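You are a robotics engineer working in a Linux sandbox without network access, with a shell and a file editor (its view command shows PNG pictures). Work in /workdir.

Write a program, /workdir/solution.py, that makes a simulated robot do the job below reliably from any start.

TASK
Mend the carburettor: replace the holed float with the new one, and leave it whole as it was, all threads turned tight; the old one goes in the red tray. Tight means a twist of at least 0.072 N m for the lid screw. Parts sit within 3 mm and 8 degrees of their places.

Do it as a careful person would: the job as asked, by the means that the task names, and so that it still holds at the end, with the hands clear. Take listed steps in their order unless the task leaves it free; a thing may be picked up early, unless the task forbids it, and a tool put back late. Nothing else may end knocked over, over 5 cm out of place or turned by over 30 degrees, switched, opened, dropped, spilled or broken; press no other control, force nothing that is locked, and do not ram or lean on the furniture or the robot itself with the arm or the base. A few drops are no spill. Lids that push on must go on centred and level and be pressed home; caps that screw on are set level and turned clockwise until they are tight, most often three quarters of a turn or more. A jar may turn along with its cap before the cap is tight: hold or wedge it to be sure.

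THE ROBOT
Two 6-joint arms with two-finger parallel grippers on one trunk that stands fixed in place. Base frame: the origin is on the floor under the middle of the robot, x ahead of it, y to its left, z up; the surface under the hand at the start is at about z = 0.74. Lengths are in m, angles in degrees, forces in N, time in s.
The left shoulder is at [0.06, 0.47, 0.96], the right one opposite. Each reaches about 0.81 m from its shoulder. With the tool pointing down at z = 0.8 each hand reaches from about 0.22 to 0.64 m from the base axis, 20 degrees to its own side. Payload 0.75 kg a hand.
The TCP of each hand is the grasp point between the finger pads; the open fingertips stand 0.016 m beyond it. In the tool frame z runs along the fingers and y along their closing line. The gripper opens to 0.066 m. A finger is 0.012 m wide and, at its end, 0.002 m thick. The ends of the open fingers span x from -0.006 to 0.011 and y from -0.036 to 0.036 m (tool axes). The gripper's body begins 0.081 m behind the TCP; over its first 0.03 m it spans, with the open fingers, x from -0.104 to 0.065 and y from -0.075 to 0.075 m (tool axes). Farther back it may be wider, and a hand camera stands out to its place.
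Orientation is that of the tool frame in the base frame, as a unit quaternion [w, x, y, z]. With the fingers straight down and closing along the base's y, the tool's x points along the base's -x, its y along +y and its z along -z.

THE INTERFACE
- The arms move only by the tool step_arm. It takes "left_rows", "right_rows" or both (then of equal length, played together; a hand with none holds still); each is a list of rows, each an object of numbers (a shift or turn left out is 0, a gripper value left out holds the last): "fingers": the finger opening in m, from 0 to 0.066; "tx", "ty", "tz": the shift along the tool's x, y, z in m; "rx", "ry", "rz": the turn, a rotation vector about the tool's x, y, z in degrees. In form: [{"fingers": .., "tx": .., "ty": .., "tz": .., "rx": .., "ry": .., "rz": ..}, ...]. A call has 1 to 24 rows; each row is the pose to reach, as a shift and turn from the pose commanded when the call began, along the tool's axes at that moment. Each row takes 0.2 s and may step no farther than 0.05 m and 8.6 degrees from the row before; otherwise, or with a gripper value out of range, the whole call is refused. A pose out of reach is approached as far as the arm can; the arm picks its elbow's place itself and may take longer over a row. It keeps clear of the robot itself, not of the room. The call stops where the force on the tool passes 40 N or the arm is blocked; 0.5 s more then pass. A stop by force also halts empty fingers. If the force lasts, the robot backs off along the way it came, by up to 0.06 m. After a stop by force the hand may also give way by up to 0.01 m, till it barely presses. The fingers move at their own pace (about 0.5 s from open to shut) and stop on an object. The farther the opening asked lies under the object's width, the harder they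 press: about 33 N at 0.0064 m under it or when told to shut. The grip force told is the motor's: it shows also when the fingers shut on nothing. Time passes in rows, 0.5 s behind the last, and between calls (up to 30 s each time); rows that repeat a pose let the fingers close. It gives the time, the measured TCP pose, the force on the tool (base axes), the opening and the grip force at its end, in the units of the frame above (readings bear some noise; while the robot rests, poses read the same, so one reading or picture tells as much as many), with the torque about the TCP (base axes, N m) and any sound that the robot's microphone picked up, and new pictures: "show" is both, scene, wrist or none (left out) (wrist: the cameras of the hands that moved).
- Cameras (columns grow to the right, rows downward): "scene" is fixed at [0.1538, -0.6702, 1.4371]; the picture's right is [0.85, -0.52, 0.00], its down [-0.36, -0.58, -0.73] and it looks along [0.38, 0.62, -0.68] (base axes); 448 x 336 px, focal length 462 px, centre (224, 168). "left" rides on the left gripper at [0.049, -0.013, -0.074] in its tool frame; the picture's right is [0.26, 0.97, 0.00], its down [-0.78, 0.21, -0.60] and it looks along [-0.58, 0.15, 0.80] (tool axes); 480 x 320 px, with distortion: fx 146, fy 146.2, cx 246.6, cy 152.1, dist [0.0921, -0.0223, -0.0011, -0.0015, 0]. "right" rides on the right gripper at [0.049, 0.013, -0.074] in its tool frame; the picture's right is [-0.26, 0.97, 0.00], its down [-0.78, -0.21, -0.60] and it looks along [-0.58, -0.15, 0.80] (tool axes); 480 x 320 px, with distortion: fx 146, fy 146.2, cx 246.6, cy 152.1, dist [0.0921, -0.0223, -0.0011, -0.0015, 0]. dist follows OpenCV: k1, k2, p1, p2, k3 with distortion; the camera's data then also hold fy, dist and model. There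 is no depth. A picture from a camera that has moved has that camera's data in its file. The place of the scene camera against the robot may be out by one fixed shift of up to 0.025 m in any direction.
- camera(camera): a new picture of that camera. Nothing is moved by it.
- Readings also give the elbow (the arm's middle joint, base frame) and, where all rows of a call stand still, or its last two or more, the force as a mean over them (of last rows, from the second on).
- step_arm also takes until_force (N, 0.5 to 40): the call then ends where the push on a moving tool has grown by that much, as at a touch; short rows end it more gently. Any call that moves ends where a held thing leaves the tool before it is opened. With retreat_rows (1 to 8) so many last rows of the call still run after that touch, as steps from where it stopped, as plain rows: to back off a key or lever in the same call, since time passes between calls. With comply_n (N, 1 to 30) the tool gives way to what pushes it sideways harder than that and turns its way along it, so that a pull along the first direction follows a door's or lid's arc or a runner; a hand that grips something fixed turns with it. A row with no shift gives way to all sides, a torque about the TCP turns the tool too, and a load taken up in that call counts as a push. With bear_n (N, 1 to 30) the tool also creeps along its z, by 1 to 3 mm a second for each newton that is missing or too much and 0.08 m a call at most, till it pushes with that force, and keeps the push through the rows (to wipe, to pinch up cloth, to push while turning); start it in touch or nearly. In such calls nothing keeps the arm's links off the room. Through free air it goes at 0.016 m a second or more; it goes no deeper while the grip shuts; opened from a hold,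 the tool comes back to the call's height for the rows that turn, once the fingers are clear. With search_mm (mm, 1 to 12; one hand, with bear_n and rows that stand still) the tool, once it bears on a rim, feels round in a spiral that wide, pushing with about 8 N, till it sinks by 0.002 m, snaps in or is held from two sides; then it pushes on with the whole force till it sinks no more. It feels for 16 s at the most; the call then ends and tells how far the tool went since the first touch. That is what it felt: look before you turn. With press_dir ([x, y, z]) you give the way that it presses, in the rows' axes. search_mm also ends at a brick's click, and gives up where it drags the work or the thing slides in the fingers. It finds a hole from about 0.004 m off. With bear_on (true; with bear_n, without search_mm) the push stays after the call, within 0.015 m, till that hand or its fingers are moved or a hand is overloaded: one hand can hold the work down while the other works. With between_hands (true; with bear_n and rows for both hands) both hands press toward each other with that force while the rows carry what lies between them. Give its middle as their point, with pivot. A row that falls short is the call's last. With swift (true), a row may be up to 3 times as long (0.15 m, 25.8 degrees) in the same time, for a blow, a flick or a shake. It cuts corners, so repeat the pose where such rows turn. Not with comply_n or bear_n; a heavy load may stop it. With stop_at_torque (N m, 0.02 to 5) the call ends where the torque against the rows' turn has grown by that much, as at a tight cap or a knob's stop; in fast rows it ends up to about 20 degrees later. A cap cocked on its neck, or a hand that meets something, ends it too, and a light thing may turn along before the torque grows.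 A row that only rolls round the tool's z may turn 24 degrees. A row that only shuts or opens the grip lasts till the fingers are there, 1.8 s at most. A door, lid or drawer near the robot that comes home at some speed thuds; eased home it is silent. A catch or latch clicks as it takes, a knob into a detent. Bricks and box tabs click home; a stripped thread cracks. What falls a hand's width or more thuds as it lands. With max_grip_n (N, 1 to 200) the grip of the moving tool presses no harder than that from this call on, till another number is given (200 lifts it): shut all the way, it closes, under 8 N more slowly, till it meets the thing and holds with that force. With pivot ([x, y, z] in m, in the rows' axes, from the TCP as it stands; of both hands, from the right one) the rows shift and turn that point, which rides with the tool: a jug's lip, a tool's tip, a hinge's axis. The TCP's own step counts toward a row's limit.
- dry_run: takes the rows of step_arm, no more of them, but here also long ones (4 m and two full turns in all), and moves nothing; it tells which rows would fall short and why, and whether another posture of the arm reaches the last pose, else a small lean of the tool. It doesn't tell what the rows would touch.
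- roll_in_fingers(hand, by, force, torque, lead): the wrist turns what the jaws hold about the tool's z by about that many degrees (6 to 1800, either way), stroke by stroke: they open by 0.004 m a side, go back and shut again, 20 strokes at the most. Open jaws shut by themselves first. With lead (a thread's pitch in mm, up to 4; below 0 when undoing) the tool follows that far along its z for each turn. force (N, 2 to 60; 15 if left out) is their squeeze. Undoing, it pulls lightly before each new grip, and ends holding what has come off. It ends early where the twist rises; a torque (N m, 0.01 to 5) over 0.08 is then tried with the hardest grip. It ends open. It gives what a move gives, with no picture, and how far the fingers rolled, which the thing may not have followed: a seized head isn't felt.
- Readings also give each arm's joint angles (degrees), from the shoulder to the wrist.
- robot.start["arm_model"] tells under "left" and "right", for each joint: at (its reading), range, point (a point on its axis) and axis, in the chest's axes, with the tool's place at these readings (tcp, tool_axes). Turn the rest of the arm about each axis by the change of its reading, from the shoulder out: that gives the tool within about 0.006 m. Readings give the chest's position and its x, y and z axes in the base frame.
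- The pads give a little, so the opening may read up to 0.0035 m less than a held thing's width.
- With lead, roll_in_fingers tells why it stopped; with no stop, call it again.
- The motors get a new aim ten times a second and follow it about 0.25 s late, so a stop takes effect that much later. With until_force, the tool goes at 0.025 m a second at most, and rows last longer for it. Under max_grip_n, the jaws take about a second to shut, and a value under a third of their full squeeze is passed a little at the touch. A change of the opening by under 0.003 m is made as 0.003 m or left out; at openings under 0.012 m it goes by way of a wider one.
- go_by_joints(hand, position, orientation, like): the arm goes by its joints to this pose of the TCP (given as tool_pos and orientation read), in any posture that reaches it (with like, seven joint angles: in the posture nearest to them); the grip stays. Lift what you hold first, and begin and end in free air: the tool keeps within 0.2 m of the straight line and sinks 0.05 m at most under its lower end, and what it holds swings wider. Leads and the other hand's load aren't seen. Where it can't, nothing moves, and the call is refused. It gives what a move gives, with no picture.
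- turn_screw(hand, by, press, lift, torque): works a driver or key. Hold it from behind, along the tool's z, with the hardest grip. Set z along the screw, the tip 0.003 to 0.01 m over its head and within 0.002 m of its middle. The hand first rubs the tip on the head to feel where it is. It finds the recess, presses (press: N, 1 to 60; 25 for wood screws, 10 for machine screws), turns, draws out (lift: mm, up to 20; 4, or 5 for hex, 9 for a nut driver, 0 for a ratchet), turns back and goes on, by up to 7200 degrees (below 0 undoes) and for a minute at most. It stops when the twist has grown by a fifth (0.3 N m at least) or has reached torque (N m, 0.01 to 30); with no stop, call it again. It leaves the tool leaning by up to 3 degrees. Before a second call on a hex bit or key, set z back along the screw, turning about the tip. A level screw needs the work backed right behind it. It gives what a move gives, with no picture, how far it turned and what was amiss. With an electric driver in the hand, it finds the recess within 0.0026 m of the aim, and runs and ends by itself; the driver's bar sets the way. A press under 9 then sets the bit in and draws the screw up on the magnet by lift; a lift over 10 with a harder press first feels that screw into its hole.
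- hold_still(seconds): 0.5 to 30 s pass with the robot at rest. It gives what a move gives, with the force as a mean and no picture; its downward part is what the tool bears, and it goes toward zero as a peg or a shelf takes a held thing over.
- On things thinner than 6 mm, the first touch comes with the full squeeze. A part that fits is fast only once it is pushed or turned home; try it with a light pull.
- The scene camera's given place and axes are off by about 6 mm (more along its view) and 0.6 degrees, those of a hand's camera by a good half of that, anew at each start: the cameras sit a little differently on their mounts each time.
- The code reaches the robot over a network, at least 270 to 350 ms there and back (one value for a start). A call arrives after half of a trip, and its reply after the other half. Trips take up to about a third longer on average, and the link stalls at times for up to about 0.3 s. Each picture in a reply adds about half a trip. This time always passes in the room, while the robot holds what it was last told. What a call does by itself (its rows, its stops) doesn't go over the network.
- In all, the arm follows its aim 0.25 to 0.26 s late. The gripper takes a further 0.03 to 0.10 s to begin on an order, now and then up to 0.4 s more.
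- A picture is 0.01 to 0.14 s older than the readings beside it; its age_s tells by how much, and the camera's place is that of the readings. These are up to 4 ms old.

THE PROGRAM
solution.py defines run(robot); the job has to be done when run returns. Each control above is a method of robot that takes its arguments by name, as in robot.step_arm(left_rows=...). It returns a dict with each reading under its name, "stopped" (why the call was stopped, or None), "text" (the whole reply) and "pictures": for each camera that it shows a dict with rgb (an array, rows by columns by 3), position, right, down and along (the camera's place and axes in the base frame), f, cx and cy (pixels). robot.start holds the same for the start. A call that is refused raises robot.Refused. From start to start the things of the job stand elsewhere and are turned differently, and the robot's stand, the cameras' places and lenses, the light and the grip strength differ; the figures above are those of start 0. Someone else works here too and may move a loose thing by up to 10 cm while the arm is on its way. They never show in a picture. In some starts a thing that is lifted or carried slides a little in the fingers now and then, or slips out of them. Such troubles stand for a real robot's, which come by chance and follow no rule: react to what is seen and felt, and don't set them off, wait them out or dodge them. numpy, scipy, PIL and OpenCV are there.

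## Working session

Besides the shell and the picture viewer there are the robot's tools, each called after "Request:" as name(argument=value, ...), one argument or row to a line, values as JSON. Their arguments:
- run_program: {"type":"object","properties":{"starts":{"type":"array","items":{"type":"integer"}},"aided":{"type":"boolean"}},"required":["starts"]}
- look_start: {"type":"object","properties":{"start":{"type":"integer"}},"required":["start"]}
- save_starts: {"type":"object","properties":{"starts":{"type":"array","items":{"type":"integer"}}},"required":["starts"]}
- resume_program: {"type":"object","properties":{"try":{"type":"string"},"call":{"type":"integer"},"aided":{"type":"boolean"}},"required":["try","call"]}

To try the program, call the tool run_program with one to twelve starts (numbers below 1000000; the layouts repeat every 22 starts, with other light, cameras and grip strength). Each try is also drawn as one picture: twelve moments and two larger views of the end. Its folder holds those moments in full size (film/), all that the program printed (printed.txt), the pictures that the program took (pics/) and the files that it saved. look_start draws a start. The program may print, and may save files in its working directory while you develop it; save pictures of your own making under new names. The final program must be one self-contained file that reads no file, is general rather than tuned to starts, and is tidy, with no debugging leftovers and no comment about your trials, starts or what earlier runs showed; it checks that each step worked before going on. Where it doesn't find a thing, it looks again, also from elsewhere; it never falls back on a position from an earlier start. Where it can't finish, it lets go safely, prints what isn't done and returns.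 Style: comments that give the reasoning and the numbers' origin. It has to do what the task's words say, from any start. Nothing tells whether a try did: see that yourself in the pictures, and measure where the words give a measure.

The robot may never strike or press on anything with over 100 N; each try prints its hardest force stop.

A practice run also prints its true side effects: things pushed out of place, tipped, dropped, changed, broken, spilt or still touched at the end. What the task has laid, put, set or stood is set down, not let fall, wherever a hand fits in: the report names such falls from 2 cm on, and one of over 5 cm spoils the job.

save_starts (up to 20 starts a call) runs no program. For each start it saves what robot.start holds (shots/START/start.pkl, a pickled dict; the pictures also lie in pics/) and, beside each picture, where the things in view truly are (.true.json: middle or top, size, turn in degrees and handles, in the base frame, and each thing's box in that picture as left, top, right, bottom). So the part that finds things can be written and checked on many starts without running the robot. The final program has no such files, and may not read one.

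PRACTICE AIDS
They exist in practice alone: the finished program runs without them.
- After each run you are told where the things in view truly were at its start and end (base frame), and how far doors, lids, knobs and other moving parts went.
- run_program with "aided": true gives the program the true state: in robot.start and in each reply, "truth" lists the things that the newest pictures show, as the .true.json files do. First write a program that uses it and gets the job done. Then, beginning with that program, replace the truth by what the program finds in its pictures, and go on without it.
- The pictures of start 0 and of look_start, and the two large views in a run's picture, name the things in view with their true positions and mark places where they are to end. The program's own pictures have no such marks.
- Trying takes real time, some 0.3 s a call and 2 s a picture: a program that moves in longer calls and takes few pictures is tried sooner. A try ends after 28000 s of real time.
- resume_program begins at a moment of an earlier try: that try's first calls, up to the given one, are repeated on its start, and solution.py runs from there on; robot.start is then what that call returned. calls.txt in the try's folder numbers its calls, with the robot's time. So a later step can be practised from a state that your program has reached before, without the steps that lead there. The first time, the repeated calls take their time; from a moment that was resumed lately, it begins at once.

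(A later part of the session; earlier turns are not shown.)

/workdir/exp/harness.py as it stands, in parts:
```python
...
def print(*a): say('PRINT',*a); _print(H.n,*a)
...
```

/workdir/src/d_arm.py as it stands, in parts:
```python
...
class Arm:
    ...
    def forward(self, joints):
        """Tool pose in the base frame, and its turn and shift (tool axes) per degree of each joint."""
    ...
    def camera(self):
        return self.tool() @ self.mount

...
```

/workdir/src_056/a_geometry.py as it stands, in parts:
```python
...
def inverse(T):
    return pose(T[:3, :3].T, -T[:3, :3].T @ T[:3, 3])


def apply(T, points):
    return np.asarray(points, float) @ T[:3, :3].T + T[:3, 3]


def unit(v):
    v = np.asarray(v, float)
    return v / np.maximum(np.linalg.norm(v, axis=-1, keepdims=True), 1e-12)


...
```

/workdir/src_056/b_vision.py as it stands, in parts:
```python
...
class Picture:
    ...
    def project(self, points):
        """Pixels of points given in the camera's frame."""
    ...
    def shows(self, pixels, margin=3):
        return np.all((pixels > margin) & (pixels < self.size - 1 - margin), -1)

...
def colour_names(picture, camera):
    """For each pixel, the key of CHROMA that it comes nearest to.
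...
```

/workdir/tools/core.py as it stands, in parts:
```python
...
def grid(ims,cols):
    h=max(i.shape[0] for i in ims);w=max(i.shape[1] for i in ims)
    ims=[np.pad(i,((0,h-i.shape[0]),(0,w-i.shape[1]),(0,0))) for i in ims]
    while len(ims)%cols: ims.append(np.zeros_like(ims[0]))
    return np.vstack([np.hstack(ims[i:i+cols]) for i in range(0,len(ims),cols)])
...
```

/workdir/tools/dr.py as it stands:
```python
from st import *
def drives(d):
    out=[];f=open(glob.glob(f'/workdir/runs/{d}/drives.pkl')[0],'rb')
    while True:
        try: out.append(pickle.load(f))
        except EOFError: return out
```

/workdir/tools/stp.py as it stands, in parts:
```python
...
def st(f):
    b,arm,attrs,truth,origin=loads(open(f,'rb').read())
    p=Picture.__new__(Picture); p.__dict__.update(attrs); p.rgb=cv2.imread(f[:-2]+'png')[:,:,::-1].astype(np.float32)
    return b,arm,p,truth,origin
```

```bash
cd /workdir && cat py tools/st.py tools/stp.py tools/ed.py; cat src/b_vision.py
```

```text
#!/bin/bash
cd /workdir; PYTHONPATH=/workdir/tools:$PYTHONPATH exec python "$@"
import sys; sys.path.insert(0,'/workdir/tools')
from core import *
import io,zlib
def loads(b,robot=None):
    class U(pickle.Unpickler):
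        def persistent_load(s,i): return robot if i=='robot' else globals()[i]
    return U(io.BytesIO(zlib.decompress(b))).load()
def state(run,n):
    f=glob.glob(f'/workdir/runs/{run:03d}_*/p{n:04d}.st')[0]
    b,arm,attrs,truth,origin=loads(open(f,'rb').read())
    p=Picture.__new__(Picture); p.__dict__.update(attrs); p.rgb=cv2.imread(f[:-2]+'png')[:,:,::-1].astype(np.float32)
    p.names=colour_names(p,arm.camera())
    return b,arm,p,truth,origin
def around(p,T,r=30):
    u,v=p.project(T[:3,3][None])[0].astype(int)
    return (max(u-r,0),max(v-r,0),u+r,v+r)
from dr import *
import glob,os,time,re
np.set_printoptions(precision=1,suppress=True,linewidth=200)
def st(f):
    b,arm,attrs,truth,origin=loads(open(f,'rb').read())
    p=Picture.__new__(Picture); p.__dict__.update(attrs); p.rgb=cv2.imread(f[:-2]+'png')[:,:,::-1].astype(np.float32)
    return b,arm,p,truth,origin
def sub(f,a,b):
    f='/workdir/'+f; s=open(f).read(); assert s.count(a)==1,(f,a,s.count(a)); open(f,'w').write(s.replace(a,b))
def between(f,a,b,new):
    f='/workdir/'+f; s=open(f).read(); assert s.count(a)==1,(f,a,s.count(a)); i=s.index(a); j=s.index(b,i) if b else len(s); open(f,'w').write(s[:i]+new+s[j:])


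# ------------------------------------------------------------------ pictures

# Typical colours as (log red/green, log blue/green). Only differences between
# them are used, so brightness and a camera's colour cast drop out.
CHROMA = {
    "bench": (-0.17, -0.12), "blue": (-0.25, 0.30), "grey": (0.0, 0.03),
    "brass": (0.20, -0.85), "red": (1.00, -0.10), "wood": (0.17, -0.22),
}


def chroma(rgb):
    logs = np.log(rgb + 10.0)  # the offset keeps the grain of dark pixels small
    return np.stack([logs[..., 0] - logs[..., 1], logs[..., 2] - logs[..., 1]], -1)


class Picture:
    """One picture with its lens, and the camera's place by the readings."""

    def __init__(self, data):
        self.rgb = np.asarray(data["rgb"], np.float32)
        self.focal = np.array([data["f"], data.get("fy", data["f"])], float)
        self.centre = np.array([data["cx"], data["cy"]], float)
        self.dist = np.array(data.get("dist", np.zeros(5)), float)
        self.size = np.array(self.rgb.shape[1::-1])
        u, _, vt = np.linalg.svd(np.stack([data["right"], data["down"], data["along"]], 1))
        self.read = pose(u @ vt, data["position"])

    def project(self, points):
        """Pixels of points given in the camera's frame."""
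        depth = np.maximum(points[..., 2], 1e-4)
        x, y = points[..., 0] / depth, points[..., 1] / depth
        k1, k2, p1, p2, k3 = self.dist
        r2 = np.minimum(x * x + y * y, 4.0)  # the lens formula folds back beyond
        gain = 1 + r2 * (k1 + r2 * (k2 + r2 * k3))
        bent = [x * gain + 2 * p1 * x * y + p2 * (r2 + 2 * x * x),
                y * gain + 2 * p2 * x * y + p1 * (r2 + 2 * y * y)]
        return np.stack(bent, -1) * self.focal + self.centre

    def rays(self, pixels):
        """Directions (with z = 1) of pixels in the camera's frame."""
        pixels = np.asarray(pixels, float)
        rays = np.concatenate([(pixels - self.centre) / self.focal, np.ones(pixels.shape[:-1] + (1,))], -1)
        for _ in range(8):
            rays[..., :2] += 0.9 * (pixels - self.project(rays)) / self.focal
        return rays

    def shows(self, pixels, margin=3):
        return np.all((pixels > margin) & (pixels < self.size - 1 - margin), -1)

    def sample(self, pixels, image=None):
        """Values at a two-dimensional array of pixels."""
        pixels = pixels.astype(np.float32)
        image = self.rgb if image is None else image
        return cv2.remap(image, pixels[..., 0], pixels[..., 1], cv2.INTER_LINEAR,
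                         borderMode=cv2.BORDER_REPLICATE)

    def profiles(self, pixels, normals, offsets):
        """Colours across an edge, averaged over three pixels along it."""
        line = pixels[:, None] + normals[:, None] * offsets[None, :, None]
        along = (normals[:, ::-1] * (1, -1))[:, None]
        return sum(self.sample(line + k * along) for k in (-1, 0, 1)) / 3


class Solid:
    """A convex piece of a thing, in the thing's frame.

    Its colour is a key of CHROMA, or None where it only hides what is behind.
    """

    def __init__(self, points, colour=None, outline=True):
        self.points = np.asarray(points, float) * MM
        self.colour = colour
        self.outline = outline and colour is not None
        self.planes = np.unique(ConvexHull(self.points).equations.round(7), axis=0)

    def depth(self, origin, rays):
        """How far along each ray the solid begins; infinite where it is missed."""
        slope = rays @ self.planes[:, :3].T
        room = -(self.planes[:, :3] @ origin + self.planes[:, 3])
        reach = room / np.where(np.abs(slope) < 1e-12, 1e-12, slope)
        enter = np.where(slope < 0, reach, 0.0).max(1)
        leave = np.where(slope >= 0, reach, np.inf).min(1)
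        return np.where(enter < leave, enter, np.inf)


def ring(radius, z, x=0.0, y=0.0, sides=32, phase=0.0):
    a = np.radians(phase) + np.arange(sides) * 2 * np.pi / sides
    return np.c_[x + radius * np.cos(a), y + radius * np.sin(a), np.full(sides, float(z))]


def drum(radius, low, high, x=0.0, y=0.0, sides=32, phase=0.0):
    return np.vstack([ring(radius, z, x, y, sides, phase) for z in (low, high)])


def box(xs, ys, zs):
    return np.array([(x, y, z) for x in xs for y in ys for z in zs], float)


def first_hits(rays, solids):
    """Index of the solid that each ray meets first, or -1. Solids: (solid, pose in camera)."""
    depths = [solid.depth(inverse(T)[:3, 3], rays @ T[:3, :3]) for solid, T in solids]
    return np.where(np.isfinite(np.min(depths, 0)), np.argmin(depths, 0), -1), np.min(depths, 0)


def silhouette(picture, solid, T, spacing):
    """Samples on the outline of a solid at pose T: corner pairs, shares between them, normals."""
    points = apply(T, solid.points)
    if points[:, 2].min() < 0.005:
        return np.zeros((0, 2), int), np.zeros(0), np.zeros((0, 2))
    flat = points[:, :2] / points[:, 2:]
    hull = ConvexHull(flat).vertices
    pairs = np.c_[hull, np.roll(hull, -1)]
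    lengths = np.linalg.norm(flat[pairs[:, 1]] - flat[pairs[:, 0]], axis=1) * picture.focal[0]
    ends = np.cumsum(lengths)
    at = np.linspace(0, ends[-1], int(np.clip(ends[-1] / spacing, 12, 400)), endpoint=False) + 1e-6
    side = np.searchsorted(ends, at)
    pairs, share = pairs[side], 1 - (ends[side] - at) / lengths[side]
    a, b = points[pairs[:, 0]], points[pairs[:, 1]]
    spot = a + (b - a) * share[:, None]
    along = unit(picture.project(spot + 1e-5 * unit(b - a)) - picture.project(spot))
    return pairs, share, along[:, ::-1] * (1, -1)


def on_solid(solid, pairs, share):
    a, b = solid.points[pairs[:, 0]], solid.points[pairs[:, 1]]
    return a + (b - a) * share[:, None]


def peak_offsets(curves, index, step):
    """Where between the samples the peak at each index lies, by a parabola."""
    rows = np.arange(len(index))
    a, b, c = curves[rows, index - 1], curves[rows, index], curves[rows, index + 1]
    return step * np.clip(0.5 * (a - c) / np.minimum(a - 2 * b + c, -1e-9), -1, 1)


def find_edges(picture, pixels, normals, contrast, reach):
    """Offsets along the normals to where the colour changes by about `contrast`.

    Chroma picks the right edge, since shadows and highlights hardly show in it.
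    Blur biases chroma toward the darker side, so the exact place is then taken
    from the plain colours, which blur mixes evenly.
    """
    offsets = np.arange(-reach - 4, reach + 4.01, 0.5)
    colours = picture.profiles(pixels, normals, offsets)
    size = np.linalg.norm(contrast, axis=1)
    inner = (chroma(colours) * (contrast / size[:, None] ** 2)[:, None]).sum(2)
    inner = cv2.blur(inner, (3, 1))
    drop = np.zeros_like(inner)
    drop[:, 3:-3] = inner[:, :-6] - inner[:, 6:]
    liking = np.where(np.abs(offsets) <= reach, 1 - 0.4 * (offsets / reach) ** 2, 0)
    index = np.argmax(np.maximum(drop, 0) * liking + 1e-9 * liking, 1)
    rows = np.arange(len(index))
    found = drop[rows, index] > 0.22
    step = unit(colours[rows, index - 4] - colours[rows, index + 4])
    mixed = (colours * step[:, None]).sum(2)
    fall = np.zeros_like(mixed)
    fall[:, 2:-2] = mixed[:, :-4] - mixed[:, 4:]
    near = np.abs(offsets[None] - offsets[index][:, None]) <= 1.01
    index = np.argmax(np.where(near, fall, -np.inf), 1)
    return offsets[index] + peak_offsets(fall, index, 0.5), found


def outline_points(picture, solids, count, reach, spacing=3.0):
    """Match the outlines of the first `count` solids with edges in the picture.

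    Only stretches count that are in sight and stand against another colour.
    Returns, for each such sample, its solid, corner pair and share, the pixel
    of the matching edge, the normal there, and whether an edge was found.
    """
    parts = []
    for k, (solid, T) in enumerate(solids[:count]):
        if solid.outline:
            pairs, share, normals = silhouette(picture, solid, T, spacing)
            parts.append((np.full(len(share), k), pairs, share, normals, apply(T, on_solid(solid, pairs, share))))
    owner, pairs, share, normals, points = (np.concatenate(column) for column in zip(*parts))
    pixels = picture.project(points)
    colours = np.array([CHROMA.get(solid.colour, (np.nan, np.nan)) for solid, _ in solids] + [CHROMA["bench"]])
    good = picture.shows(pixels, 5)
    if good.any():
        inside, _ = first_hits(picture.rays(pixels - 0.7 * normals), solids)
        deeper, _ = first_hits(picture.rays(pixels - 2.0 * normals), solids)
        outside, behind = first_hits(picture.rays(pixels + 0.7 * normals), solids)
        farther, _ = first_hits(picture.rays(pixels + 2.5 * normals), solids)
        contrast = colours[owner] - colours[outside]
        good &= (inside == owner) & (behind > points[:, 2] - 0.002) & (np.linalg.norm(contrast, axis=1) > 0.1)
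        good &= np.all(colours[deeper] == colours[owner], 1) & np.all(colours[farther] == colours[outside], 1)
    owner, pairs, share, normals, pixels = (a[good] for a in (owner, pairs, share, normals, pixels))
    if not good.any():
        return owner, pairs, share, pixels, normals, np.zeros(0, bool)
    offsets, found = find_edges(picture, pixels, normals, contrast[good], reach)
    return owner, pairs, share, pixels + normals * offsets[:, None], normals, found


class Fit:
    """Outcome of laying a model on a picture."""

    def __init__(self, values, information, pull, matched, seen):
        self.values = values            # the fitted unknowns
        self.information = information  # what the edges alone tell of them ...
        self.pull = pull                # ... as normal equations about `values`
        self.matched = matched          # outline samples with an edge within a pixel
        self.seen = seen                # outline samples in sight
        self.share = matched / max(seen, 1)


def robust_steps(misses, values, prior, scale, steps=4):
    """Gauss-Newton steps on pixel misses, with Cauchy weights against wrong matches."""
    for _ in range(steps):
        miss = misses(values)
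        slopes = np.array([(misses(values + 1e-6 * e) - miss) / 1e-6 for e in np.eye(len(values))]).T
        # Neighbouring samples err alike, so about four of them count as one.
        weighted = slopes.T / (4 * (scale ** 2 + miss ** 2))
        information, pull = weighted @ slopes, -weighted @ miss
        step = np.linalg.solve(information + prior, pull - prior @ values)
        values = values + step
    return values, information, pull - information @ step


def fit_model(picture, solids, place, spread, others=(), reaches=(4, 3, 2), spacing=3.0):
    """Fit the unknowns of place(unknowns), the pose of `solids` in the camera's frame.

    The unknowns are expected about zero with covariance (or deviations) `spread`.
    `others` are solids with known poses that hide the model or stand behind it.
    """
    spread = np.asarray(spread, float)
    prior = np.linalg.inv(spread if spread.ndim == 2 else np.diag(spread ** 2))
    values = np.zeros(len(prior))
    for reach in reaches:
        scene = [(solid, place(values)) for solid in solids] + list(others)
        owner, pairs, share, edges, normals, found = outline_points(picture, scene, len(solids), reach, spacing)
        if found.sum() < 5:
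            return Fit(values, np.zeros_like(prior), np.zeros_like(values), 0, len(found))
        points = np.zeros((len(owner), 3))
        for k in set(owner):
            points[owner == k] = on_solid(solids[k], pairs[owner == k], share[owner == k])

        def misses(v):
            return ((picture.project(apply(place(v), points)) - edges) * normals).sum(1)[found]

        values, information, pull = robust_steps(misses, values, prior, max(0.4, reach / 5))
    return Fit(values, information, pull, int((np.abs(misses(values)) < 1).sum()), len(found))


def colour_names(picture, camera):
    """For each pixel, the key of CHROMA that it comes nearest to.

    The colour cast is taken from the bench, which fills most of the view under the camera.
    """
    shades = chroma(cv2.GaussianBlur(picture.rgb, (0, 0), 0.7))
    steps = np.arange(-0.25, 0.25, 0.01)
    ground = np.stack(np.meshgrid(steps, steps, [0.0]), -1).reshape(-1, 3) + np.r_[camera[:2, 3], 0]
    pixels = picture.project(apply(inverse(camera), ground))
    samples = picture.sample(pixels[None], shades)[0][picture.shows(pixels)]
    samples = samples[samples.sum(1) < -0.08]  # greenish ones only
    bench = np.array(CHROMA["bench"])
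    for radius in (0.2, 0.12, 0.07, 0.07):
        near = np.linalg.norm(samples - bench, axis=1) < radius
        if near.any():
            bench = np.median(samples[near], 0)
    palette = np.array(list(CHROMA.values())) - CHROMA["bench"] + bench
    return np.array(list(CHROMA))[np.argmin(np.linalg.norm(shades[:, :, None] - palette, axis=3), 2)]


def patches(picture, camera, mask, height, gap=1):
    """Lay each patch of a mask on a level plane: gives its pose (x along it), length and width.

    Patches less than `gap` pixels apart count as one.
    """
    mask = cv2.morphologyEx(mask.astype(np.uint8), cv2.MORPH_OPEN, np.ones((3, 3), np.uint8))
    count, index = cv2.connectedComponents(cv2.dilate(mask, np.ones((gap, gap), np.uint8)))
    for k in range(1, count):
        rays = picture.rays(np.argwhere((index == k) & (mask > 0))[:, ::-1]) @ camera[:3, :3].T
        if len(rays) >= 15 and unit(rays)[:, 2].max() < -0.15:
            points = camera[:3, 3] + rays * (height - camera[2, 3]) / rays[:, 2:]
            (x, y), (length, width), yaw = cv2.minAreaRect(points[:, :2].astype(np.float32))
            if width > length:
                length, width, yaw = width, length, yaw + 90
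            yield shift(x, y) @ turn("z", yaw), length, width


def colour_share(picture, names, solids, count):
    """How much of what should be in sight of the first `count` solids has their colour."""
    points = np.vstack([apply(T, s.points.mean(0) + share * (s.points - s.points.mean(0)))
                        for s, T in solids[:count] for share in (0.4, 0.8)])
    pixels = picture.project(points)
    pixels = pixels[picture.shows(pixels) & (points[:, 2] > 0)]
    if len(pixels) == 0:
        return 0.0
    owner, _ = first_hits(picture.rays(pixels), solids)
    own = (owner >= 0) & (owner < count)
    columns, rows = pixels[own].round().astype(int).T
    return np.sum(names[rows, columns] == [solids[k][0].colour for k in owner[own]]) / max(own.sum(), 1)
```

```bash
cd /workdir && cat tools/core.py | head -60; awk '/search right lid/,0' runs/068_start2/log.txt | grep look | cut -c1-90; cat src/a_geometry.py
```

```text
import glob,pickle,sys,os
for f in sorted(glob.glob('/workdir/src/*.py')):
    exec(compile(open(f).read(),f,'exec'),globals())
np.set_printoptions(precision=3, suppress=True, linewidth=170)
def load(f): return pickle.load(open(f,'rb'))
def draw(pic,solids,count,sc=4,crop=None,reach=2,gamma=.8):
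    im=cv2.resize((255*(pic.rgb[:,:,::-1]/255)**gamma).astype(np.uint8),None,fx=sc,fy=sc,interpolation=cv2.INTER_CUBIC)
    for s,T in solids:
        pr,sh,n=silhouette(pic,s,T,1.5)
        for p in pic.project(apply(T,on_solid(s,pr,sh))): 
            q=np.clip((p+.5)*sc,-9,9999).astype(int); cv2.circle(im,tuple(q),0 if not s.outline else 1,(255,255,255) if not s.outline else (0,0,255),-1)
    if count:
        o,pr,sh,m,n,ok=outline_points(pic,solids,count,reach)
        for p in m[ok]: cv2.circle(im,tuple(((p+.5)*sc).astype(int)),1,(0,255,0),-1)
    if crop: im=im[crop[1]*sc:crop[3]*sc,crop[0]*sc:crop[2]*sc]
    return im
def grid(ims,cols):
    h=max(i.shape[0] for i in ims);w=max(i.shape[1] for i in ims)
    ims=[np.pad(i,((0,h-i.shape[0]),(0,w-i.shape[1]),(0,0))) for i in ims]
    while len(ims)%cols: ims.append(np.zeros_like(ims[0]))
    return np.vstack([np.hstack(ims[i:i+cols]) for i in range(0,len(ims),cols)])
def picof(f):
    d=load(f); p=Picture.__new__(Picture); p.rgb=d['rgb'].astype(np.float32); p.focal,p.centre,p.dist=d['lens']; p.size=np.array(p.rgb.shape[1::-1]); p.read=d['read']
    d['fingers']=[(s,inverse(d['mount'])@shift(y=side*d['opening']/2)) for side,ss in FINGERS.items() for s in ss]
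    d['cam']=d['tool']@d['mount']
    return p,d
 250    618    look r [-33.8 -62.6 200.4] yaw 52 lean 17.8 130/132 True corr [-0.   0.1  0
 252    621    look r [-38.   18.9 202.9] yaw 56 lean 30.0 110/114 True corr [-0.1  0.3  0
 254    625    look r [  19.8 -171.9  198.4] yaw 41 lean 6.1 55/58 True corr [-0.2 -0.2 -0
 256    629    look r [-130.4  -25.   198. ] yaw 61 lean 5.7 66/72 True corr [0.  0.1 0.1]
 258    633    look r [ 16.2 -10.  202.3] yaw 51 lean 36.0 64/65 True corr [-0.   0.1  0.1
 260    636    look r [  64.5 -141.   199.5] yaw 40 lean 18.2 99/107 True corr [ 0.1  0.1 
 262    641    look r [-153.3   54.8  197.8] yaw 66 lean 26.7 156/181 True corr [-0.2  0.7
 264    645    look r [ -95.5 -209.4  194.9] yaw 46 lean 0.2 8/8 False corr [0. 0. 0.] 0.0
 266    650    look r [-54.2  58.1 201.9] yaw 59 lean 41.8 63/70 True corr [0.1 0.3 0. ] 0
 268    655    look r [  62.3 -269.7  197.7] yaw 29 lean 0.2 54/56 True corr [-0.1 -0.2 -0
import copy
import itertools

import cv2
import numpy as np
from scipy.spatial import ConvexHull
from scipy.spatial.transform import Rotation

MM = 0.001


# ------------------------------------------------------------------ geometry

def pose(rot=np.eye(3), at=(0.0, 0.0, 0.0)):
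    T = np.eye(4)
    T[:3, :3], T[:3, 3] = rot, at
    return T


def shift(x=0.0, y=0.0, z=0.0):
    return pose(at=(x, y, z))


def turn(axis, degrees):
    """Rotation about "x", "y", "z" or a given direction, as a pose."""
    axis = np.eye(3)["xyz".index(axis)] if isinstance(axis, str) else unit(axis)
    return pose(Rotation.from_rotvec(axis * np.radians(degrees)).as_matrix())


def small_move(six):
    """Pose from a rotation vector (radians) and a shift."""
    return pose(Rotation.from_rotvec(six[:3]).as_matrix(), six[3:])


def as_six(T):
    return np.r_[Rotation.from_matrix(T[:3, :3]).as_rotvec(), T[:3, 3]]


def inverse(T):
    return pose(T[:3, :3].T, -T[:3, :3].T @ T[:3, 3])


def apply(T, points):
    return np.asarray(points, float) @ T[:3, :3].T + T[:3, 3]


def unit(v):
    v = np.asarray(v, float)
    return v / np.maximum(np.linalg.norm(v, axis=-1, keepdims=True), 1e-12)


def angle_of(T):
    return float(np.degrees(np.linalg.norm(as_six(T)[:3])))


def tilt_of(T):
    """Angle between the z axis of a pose and that of its frame, in degrees."""
    return float(np.degrees(np.arccos(np.clip(T[2, 2], -1, 1))))


def yaw_of(T):
    return float(np.degrees(np.arctan2(T[1, 0] - T[0, 1], T[0, 0] + T[1, 1])))


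def wrap(degrees, period=360.0):
    return (degrees + period / 2) % period - period / 2
```

```bash
cd /workdir && cat > tools/t9.py <<'E'
from stp import *
ims=[]
col={'bench':(60,120,60),'blue':(255,60,0),'grey':(200,200,200),'brass':(0,200,255),'red':(0,0,255),'wood':(100,160,200)}
for n in (250,254,260):
    b,arm,p,truth,o=st(f'runs/068_start2/p{n:04d}.st'); names=colour_names(p,arm.camera())
    t=[t for t in truth if t['name']=='float chamber lid'][0]; print(t)
    c=np.array(t['centre'])-o
    u,v=p.project(apply(inverse(arm.camera()),c)[None])[0].astype(int)
    lab=np.zeros(p.rgb.shape,np.uint8)
    for k,x in col.items(): lab[names==k]=x
    for im in (p.rgb[:,:,::-1].astype(np.uint8),lab):
        ims.append(cv2.resize(im[max(v-35,0):v+35,u-35:u+35],None,fx=5,fy=5,interpolation=cv2.INTER_CUBIC))
cv2.imwrite('view/a.png',grid(ims[::2]+ims[1::2],3))
E
./py tools/t9.py
```

```text
{'name': 'float chamber lid', 'centre': [0.486, -0.055, 0.754], 'size': [0.076, 0.047, 0.042], 'yaw': -54.0, 'tilt': 121, 'foot_top_z': [0.711, 0.798]}
{'name': 'float chamber lid', 'centre': [0.486, -0.055, 0.754], 'size': [0.076, 0.047, 0.042], 'yaw': -54.0, 'tilt': 121, 'foot_top_z': [0.711, 0.798]}
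{'name': 'float chamber lid', 'centre': [0.486, -0.055, 0.754], 'size': [0.076, 0.047, 0.042], 'yaw': -54.0, 'tilt': 121, 'foot_top_z': [0.711, 0.798]}
```

View /workdir/view/a.png

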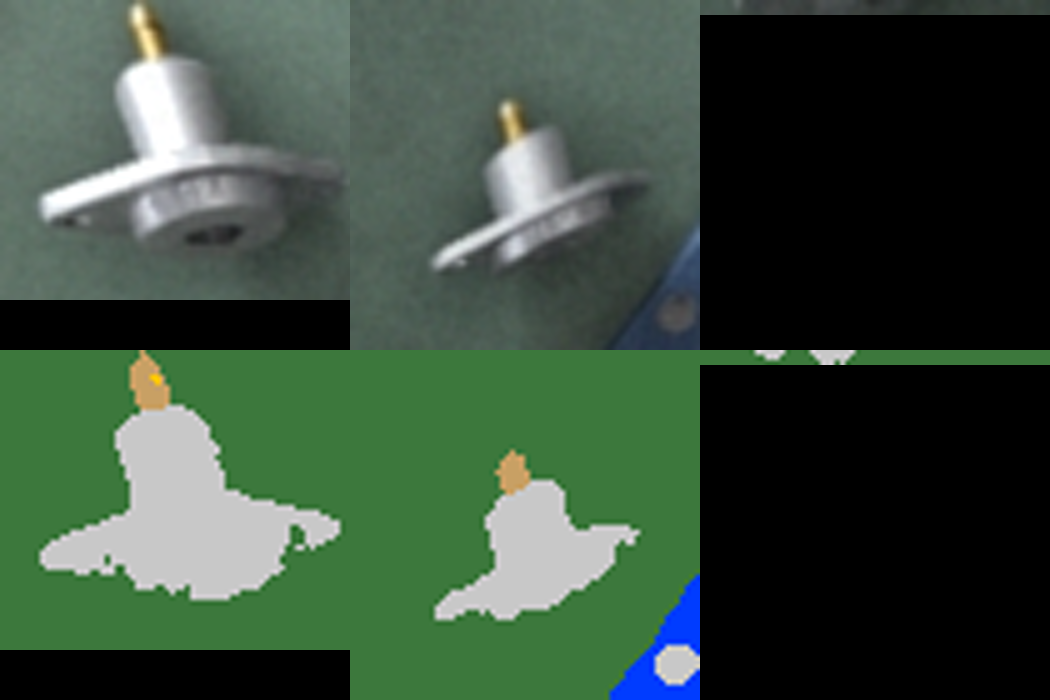

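```bash
cd /workdir && for s in 5 29 36; do awk '/===== 4/,/===== 5/' runs/068_start$s/log.txt | grep look | cut -c1-80; done; ./py - <<'E'
from stp import *
b,arm,p,t,o=st('runs/068_start2/p0250.st'); print(arm.limits)
E
```

```text
 207    464   look r [  0.3   1.2 155.8] yaw 30 lean 7.2 169/175 True corr [-0.2
 209    468   look r [ -1.1   0.4 106.3] yaw 31 lean 4.8 160/171 True corr [-0.6
 217    484   look r [-122.4  160.2  140.3] yaw 51 lean 0.3 155/183 True corr [-
 219    488    look r [-125.   158.7   68.6] yaw 51 lean 3.0 101/125 True corr [
 217    514   look r [ -1.1   0.  155.2] yaw 42 lean 14.7 157/160 True corr [ 0.
 219    518   look r [ -1.7  -2.  105.5] yaw 42 lean 12.2 178/183 True corr [0.2
 227    535   look r [-117.2  153.3  134.7] yaw 60 lean 8.0 92/146 True corr [-0
 229    539    look r [-117.4  145.6   66.4] yaw 60 lean 10.7 115/143 True corr 
 214    536   look r [  1.2   3.1 157.4] yaw 45 lean 7.2 157/168 True corr [-0.1
 216    540   look r [  1.8   2.7 107.1] yaw 45 lean 5.4 168/172 True corr [-0.2
 224    556   look r [-137.6  133.8  137.9] yaw 65 lean 0.2 127/197 True corr [-
 226    560    look r [-137.9  130.4   64.6] yaw 65 lean 2.6 124/166 True corr [
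[[-175.  175.]
 [-104.   70.]
 [   2.  178.]
 [-175.  175.]
 [-105.  126.]
 [-175.  175.]]
```

```bash
cd /workdir && cat > tools/t9.py <<'E'
from stp import *
ims=[]
col={'bench':(60,120,60),'blue':(255,60,0),'grey':(200,200,200),'brass':(0,200,255),'red':(0,0,255),'wood':(100,160,200)}
for s in (5,29,36,3,8,32):
  best=None
  for f in sorted(glob.glob(f'runs/068_start{s}/p*.st')):
    b,arm,p,truth,o=st(f)
    t=[t for t in truth if t['name']=='holed float' and t['centre'][2]<.78]
    if not t or arm.held: continue
    q=apply(inverse(arm.camera()),np.array(t[0]['centre'])-o); uv=p.project(q[None])
    if p.shows(uv,30)[0] and uv[0,1]<150 and (best is None or q[2]<best[0]): best=(q[2],uv[0].astype(int),p,arm)
  if best is None: continue
  _,(u,v),p,arm=best; names=colour_names(p,arm.camera())
  lab=np.zeros(p.rgb.shape,np.uint8)
  for k,x in col.items(): lab[names==k]=x
  for im in (p.rgb[:,:,::-1].astype(np.uint8),lab):
        ims.append(cv2.resize(im[v-30:v+30,u-30:u+30],None,fx=3,fy=3,interpolation=cv2.INTER_CUBIC))
cv2.imwrite('view/a.png',grid(ims[::2]+ims[1::2],len(ims)//2))
E
./py tools/t9.py
```

```text
(no output)
```

View /workdir/view/a.png

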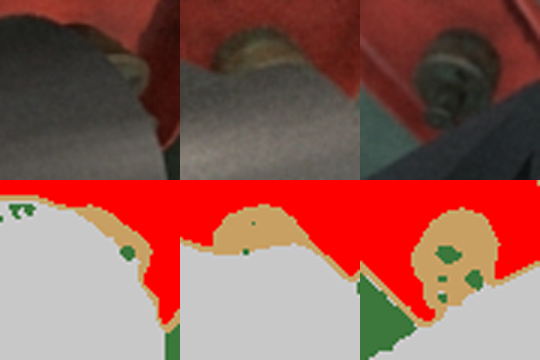

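```bash
cd /workdir && cat > tools/t10.py <<'E'
from stp import *
import sys
for d in sorted(glob.glob('runs/'+sys.argv[1]+'*')):
    L=open(d+'/log.txt').read().split('\n'); D={x['n']:x for x in drives(d[5:])}
    ns=[int(l.split()[0]) for l in L if 'down to z 65.0' in l]
    f=sorted(glob.glob(d+'/p*.st'))[-1]; b,arm,p,t,o=st(f)
    for n in ns:
        if n-2 not in D or n-1 in D: continue
        row=[]
        for k in (n-3,n-2,n):
            x=D[k]
            if x['hand']!=arm.hand: break
            A=arm.forward(x['j']+x['path'][-1])[0]; B=arm.forward(x['j']+x['gone'])[0]
            e=(apply(B,(0,0,.025))-apply(A,(0,0,.025)))*1000; r=unit((A[:3,3]-arm.pivots[0])[:2])
            row.append(np.array([e[:2]@r,e[1]*r[0]-e[0]*r[1],e[2]]))
        else: print(d[5:],n,round(x['j'][2]+x['gone'][2]),*row,x['droop'][[1,2,4]])
E
./py tools/t10.py 068; ./py tools/t10.py 067
```

```text
068_start29 350 33 [-1.   0.3  0.3] [ 0.5 -0.7  0.4] [ 1.6 -1.1  1.3] [-0.4  1.2 -0.8]
068_start29 383 59 [-1.5  0.  -1.1] [-0.7 -0.8 -0.1] [-1.4 -0.   0.3] [-0.4  1.2 -0.7]
068_start3 324 34 [0.3 0.  0.4] [ 1.1 -1.4  2.5] [ 1.  -0.2  1.3] [-0.5  1.  -0.6]
068_start3 334 34 [0.5 1.7 0.9] [ 0.  -1.   0.7] [ 1.2 -0.7  3.1] [-0.7  1.2 -0.7]
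068_start3 342 32 [-2.4 -0.4 -0.9] [-0.3  0.6  2.6] [ 2.7 -0.1  4.8] [-0.3  0.9 -0.5]
068_start3 351 32 [0.1 0.5 0.4] [ 1.4 -1.6  2.7] [ 2.7 -0.   0.4] [-0.5  1.  -0.8]
068_start3 385 60 [1.1 1.8 1.2] [-0.2 -1.8  0. ] [0.9 0.2 1.5] [-0.2  0.4 -0.4]
068_start32 396 34 [-1.1  0.1 -0.8] [ 1.2 -1.2  1.3] [ 1.4 -1.5  1.1] [-0.1  0.9 -0.8]
068_start32 405 34 [-2.2  0.9 -1.5] [-0.1 -2.1  1.1] [ 1.1 -1.8  3.8] [-0.2  1.1 -0.9]
068_start32 413 34 [-1.3  1.5 -1.8] [-0.4 -1.9  2. ] [ 1.5 -2.   5.7] [-0.3  1.2 -1. ]
068_start32 422 34 [-1.7  0.4 -3.3] [-1.1 -1.3  0.4] [ 1.4 -1.   2.3] [-0.3  1.3 -1. ]
068_start32 430 35 [-1.4  1.4 -1.3] [ 0.  -1.1  1.4] [-0.2 -0.8  2.7] [-0.2  1.1 -0.9]
068_start32 438 34 [-1.7  0.7 -0.3] [-0.2 -0.5  1.4] [ 1.9 -0.5  6.5] [-0.3  1.1 -1. ]
068_start32 446 34 [-1.5  0.2  2. ] [-1.  -1.5  1.8] [ 1.6 -0.9  6.4] [-0.2  1.  -0.8]
068_start32 454 34 [-0.3  1.8  0.6] [ 0.5 -1.5  1.9] [ 0.6 -0.4  2.8] [-0.2  0.9 -0.8]
068_start32 462 34 [-0.7  1.  -1.3] [ 0.6 -0.2  0.6] [ 1.5 -0.4  2.6] [-0.3  1.3 -1.1]
068_start32 470 34 [-1.6  0.9  0.8] [-0.7 -1.4  0.7] [0.1 0.3 2.5] [-0.3  1.3 -1. ]
068_start32 478 33 [-1.3  1.6 -2.1] [ 0.6 -0.8  2.4] [ 3.4 -0.8  6.4] [-0.2  1.  -0.9]
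068_start32 488 34 [-0.4  0.9 -0.7] [ 0.  -1.7  1.3] [1.9 0.9 6.7] [-0.4  1.5 -1.1]
068_start36 347 55 [0.2 1.3 0.1] [-1.1 -1.   0.4] [ 0.1 -0.6 -0.4] [ 0.1  0.4 -0.4]
068_start36 373 74 [ 1.1 -1.8  0.9] [-1.7  0.1 -1.4] [-0.8 -1.8  0.1] [-0.   0.4 -0.4]
068_start5 286 50 [0.9 1.5 0.2] [ 0.1 -1.7 -0.1] [1.1 0.1 4.3] [-0.   0.6 -0.4]
068_start5 295 50 [-1.3  0.2 -2.4] [-0.1 -0.6  0.6] [-0.7 -0.7 -0.2] [-0.1  0.7 -0.4]
068_start5 321 65 [-0.6  0.3 -0.1] [-2.1 -0.6  0.2] [-0.2  0.2 -0.2] [ 0.   0.4 -0.3]
068_start8 298 34 [ 0.7  0.2 -0.3] [ 0.9 -0.4  0.5] [2.2 0.5 6.3] [-0.1  0.6 -0.5]
068_start8 306 33 [-0.3  0.6 -0.1] [0.2 0.1 1.4] [ 1.8 -0.9  2.5] [-0.2  0.9 -0.7]
068_start8 314 34 [-0.8  1.7 -1. ] [0.8 1.1 1. ] [ 2.7 -0.1  5.7] [-0.4  1.1 -0.8]
068_start8 322 34 [-0.2  0.8 -1.7] [-0.3  0.8  1.8] [0.1 0.  2.2] [-0.4  1.2 -0.8]
068_start8 330 34 [-1.8  0.6 -1.3] [-1.3 -1.1  1.5] [ 1.  -0.4  3. ] [-0.2  0.9 -0.7]
068_start8 338 34 [ 0.   1.1 -0.9] [-0.4  0.6  1.5] [ 1.1 -0.4  6.1] [-0.2  0.7 -0.7]
068_start8 346 34 [ 0.8 -0.7  1. ] [-0.8 -0.9  0.8] [ 1.1 -0.9  6.2] [-0.3  0.9 -0.6]
068_start8 354 34 [-0.6  1.6 -1.2] [0.1 0.1 0.7] [ 0.1 -1.2  3.4] [-0.3  1.  -0.7]
068_start8 362 34 [-1.6  0.5 -0.6] [-0.1  0.4  0.4] [ 0.6 -0.2  2.8] [-0.3  0.9 -0.6]
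068_start8 370 36 [-0.9  0.5  2.1] [-0.8  1.1  0.8] [ 0.5 -0.5  3.1] [-0.1  0.6 -0.5]
068_start8 378 34 [ 0.   1.  -4.4] [ 0.2  0.3 -0.1] [1.1 0.1 7.5] [-0.1  0.8 -0.5]
068_start8 386 35 [ 0.1 -0.   0.1] [ 0.1 -0.1  0.5] [ 1.8 -1.3  6.4] [-0.1  0.6 -0.6]
067_start3 421 34 [ 0.5  0.4 -0.9] [ 0.4 -1.5  3. ] [ 1.4 -1.1  0.8] [-0.1 -0.1 -0.2]
067_start3 431 34 [-0.1  0.7  0.6] [-0.1 -1.4  2.4] [1.5 0.3 0.7] [-0.2  0.1 -0.3]
067_start3 442 34 [ 0.2  1.1 -1.4] [ 0.8 -1.3  1.2] [ 0.9 -0.2  1.1] [-0.3  0.3 -0.4]
067_start3 452 34 [-0.1  2.  -0.3] [ 0.2 -1.6  3.4] [-0.9 -0.6 -0.2] [-0.4  0.6 -0.4]
067_start3 463 35 [1.4 2.3 1. ] [ 1.3 -2.2  1.9] [-1.2  0.2  0.6] [-0.6  0.9 -0.7]
067_start3 473 32 [-1.3  0.9 -1.1] [ 0.3 -0.4  2.3] [ 1.  -0.7  1.5] [-0.5  0.6 -0.6]
067_start3 483 32 [-0.5  0.8 -0.6] [ 1.2 -0.   2.5] [ 0.9 -1.6  0. ] [-0.5  0.7 -0.6]
```

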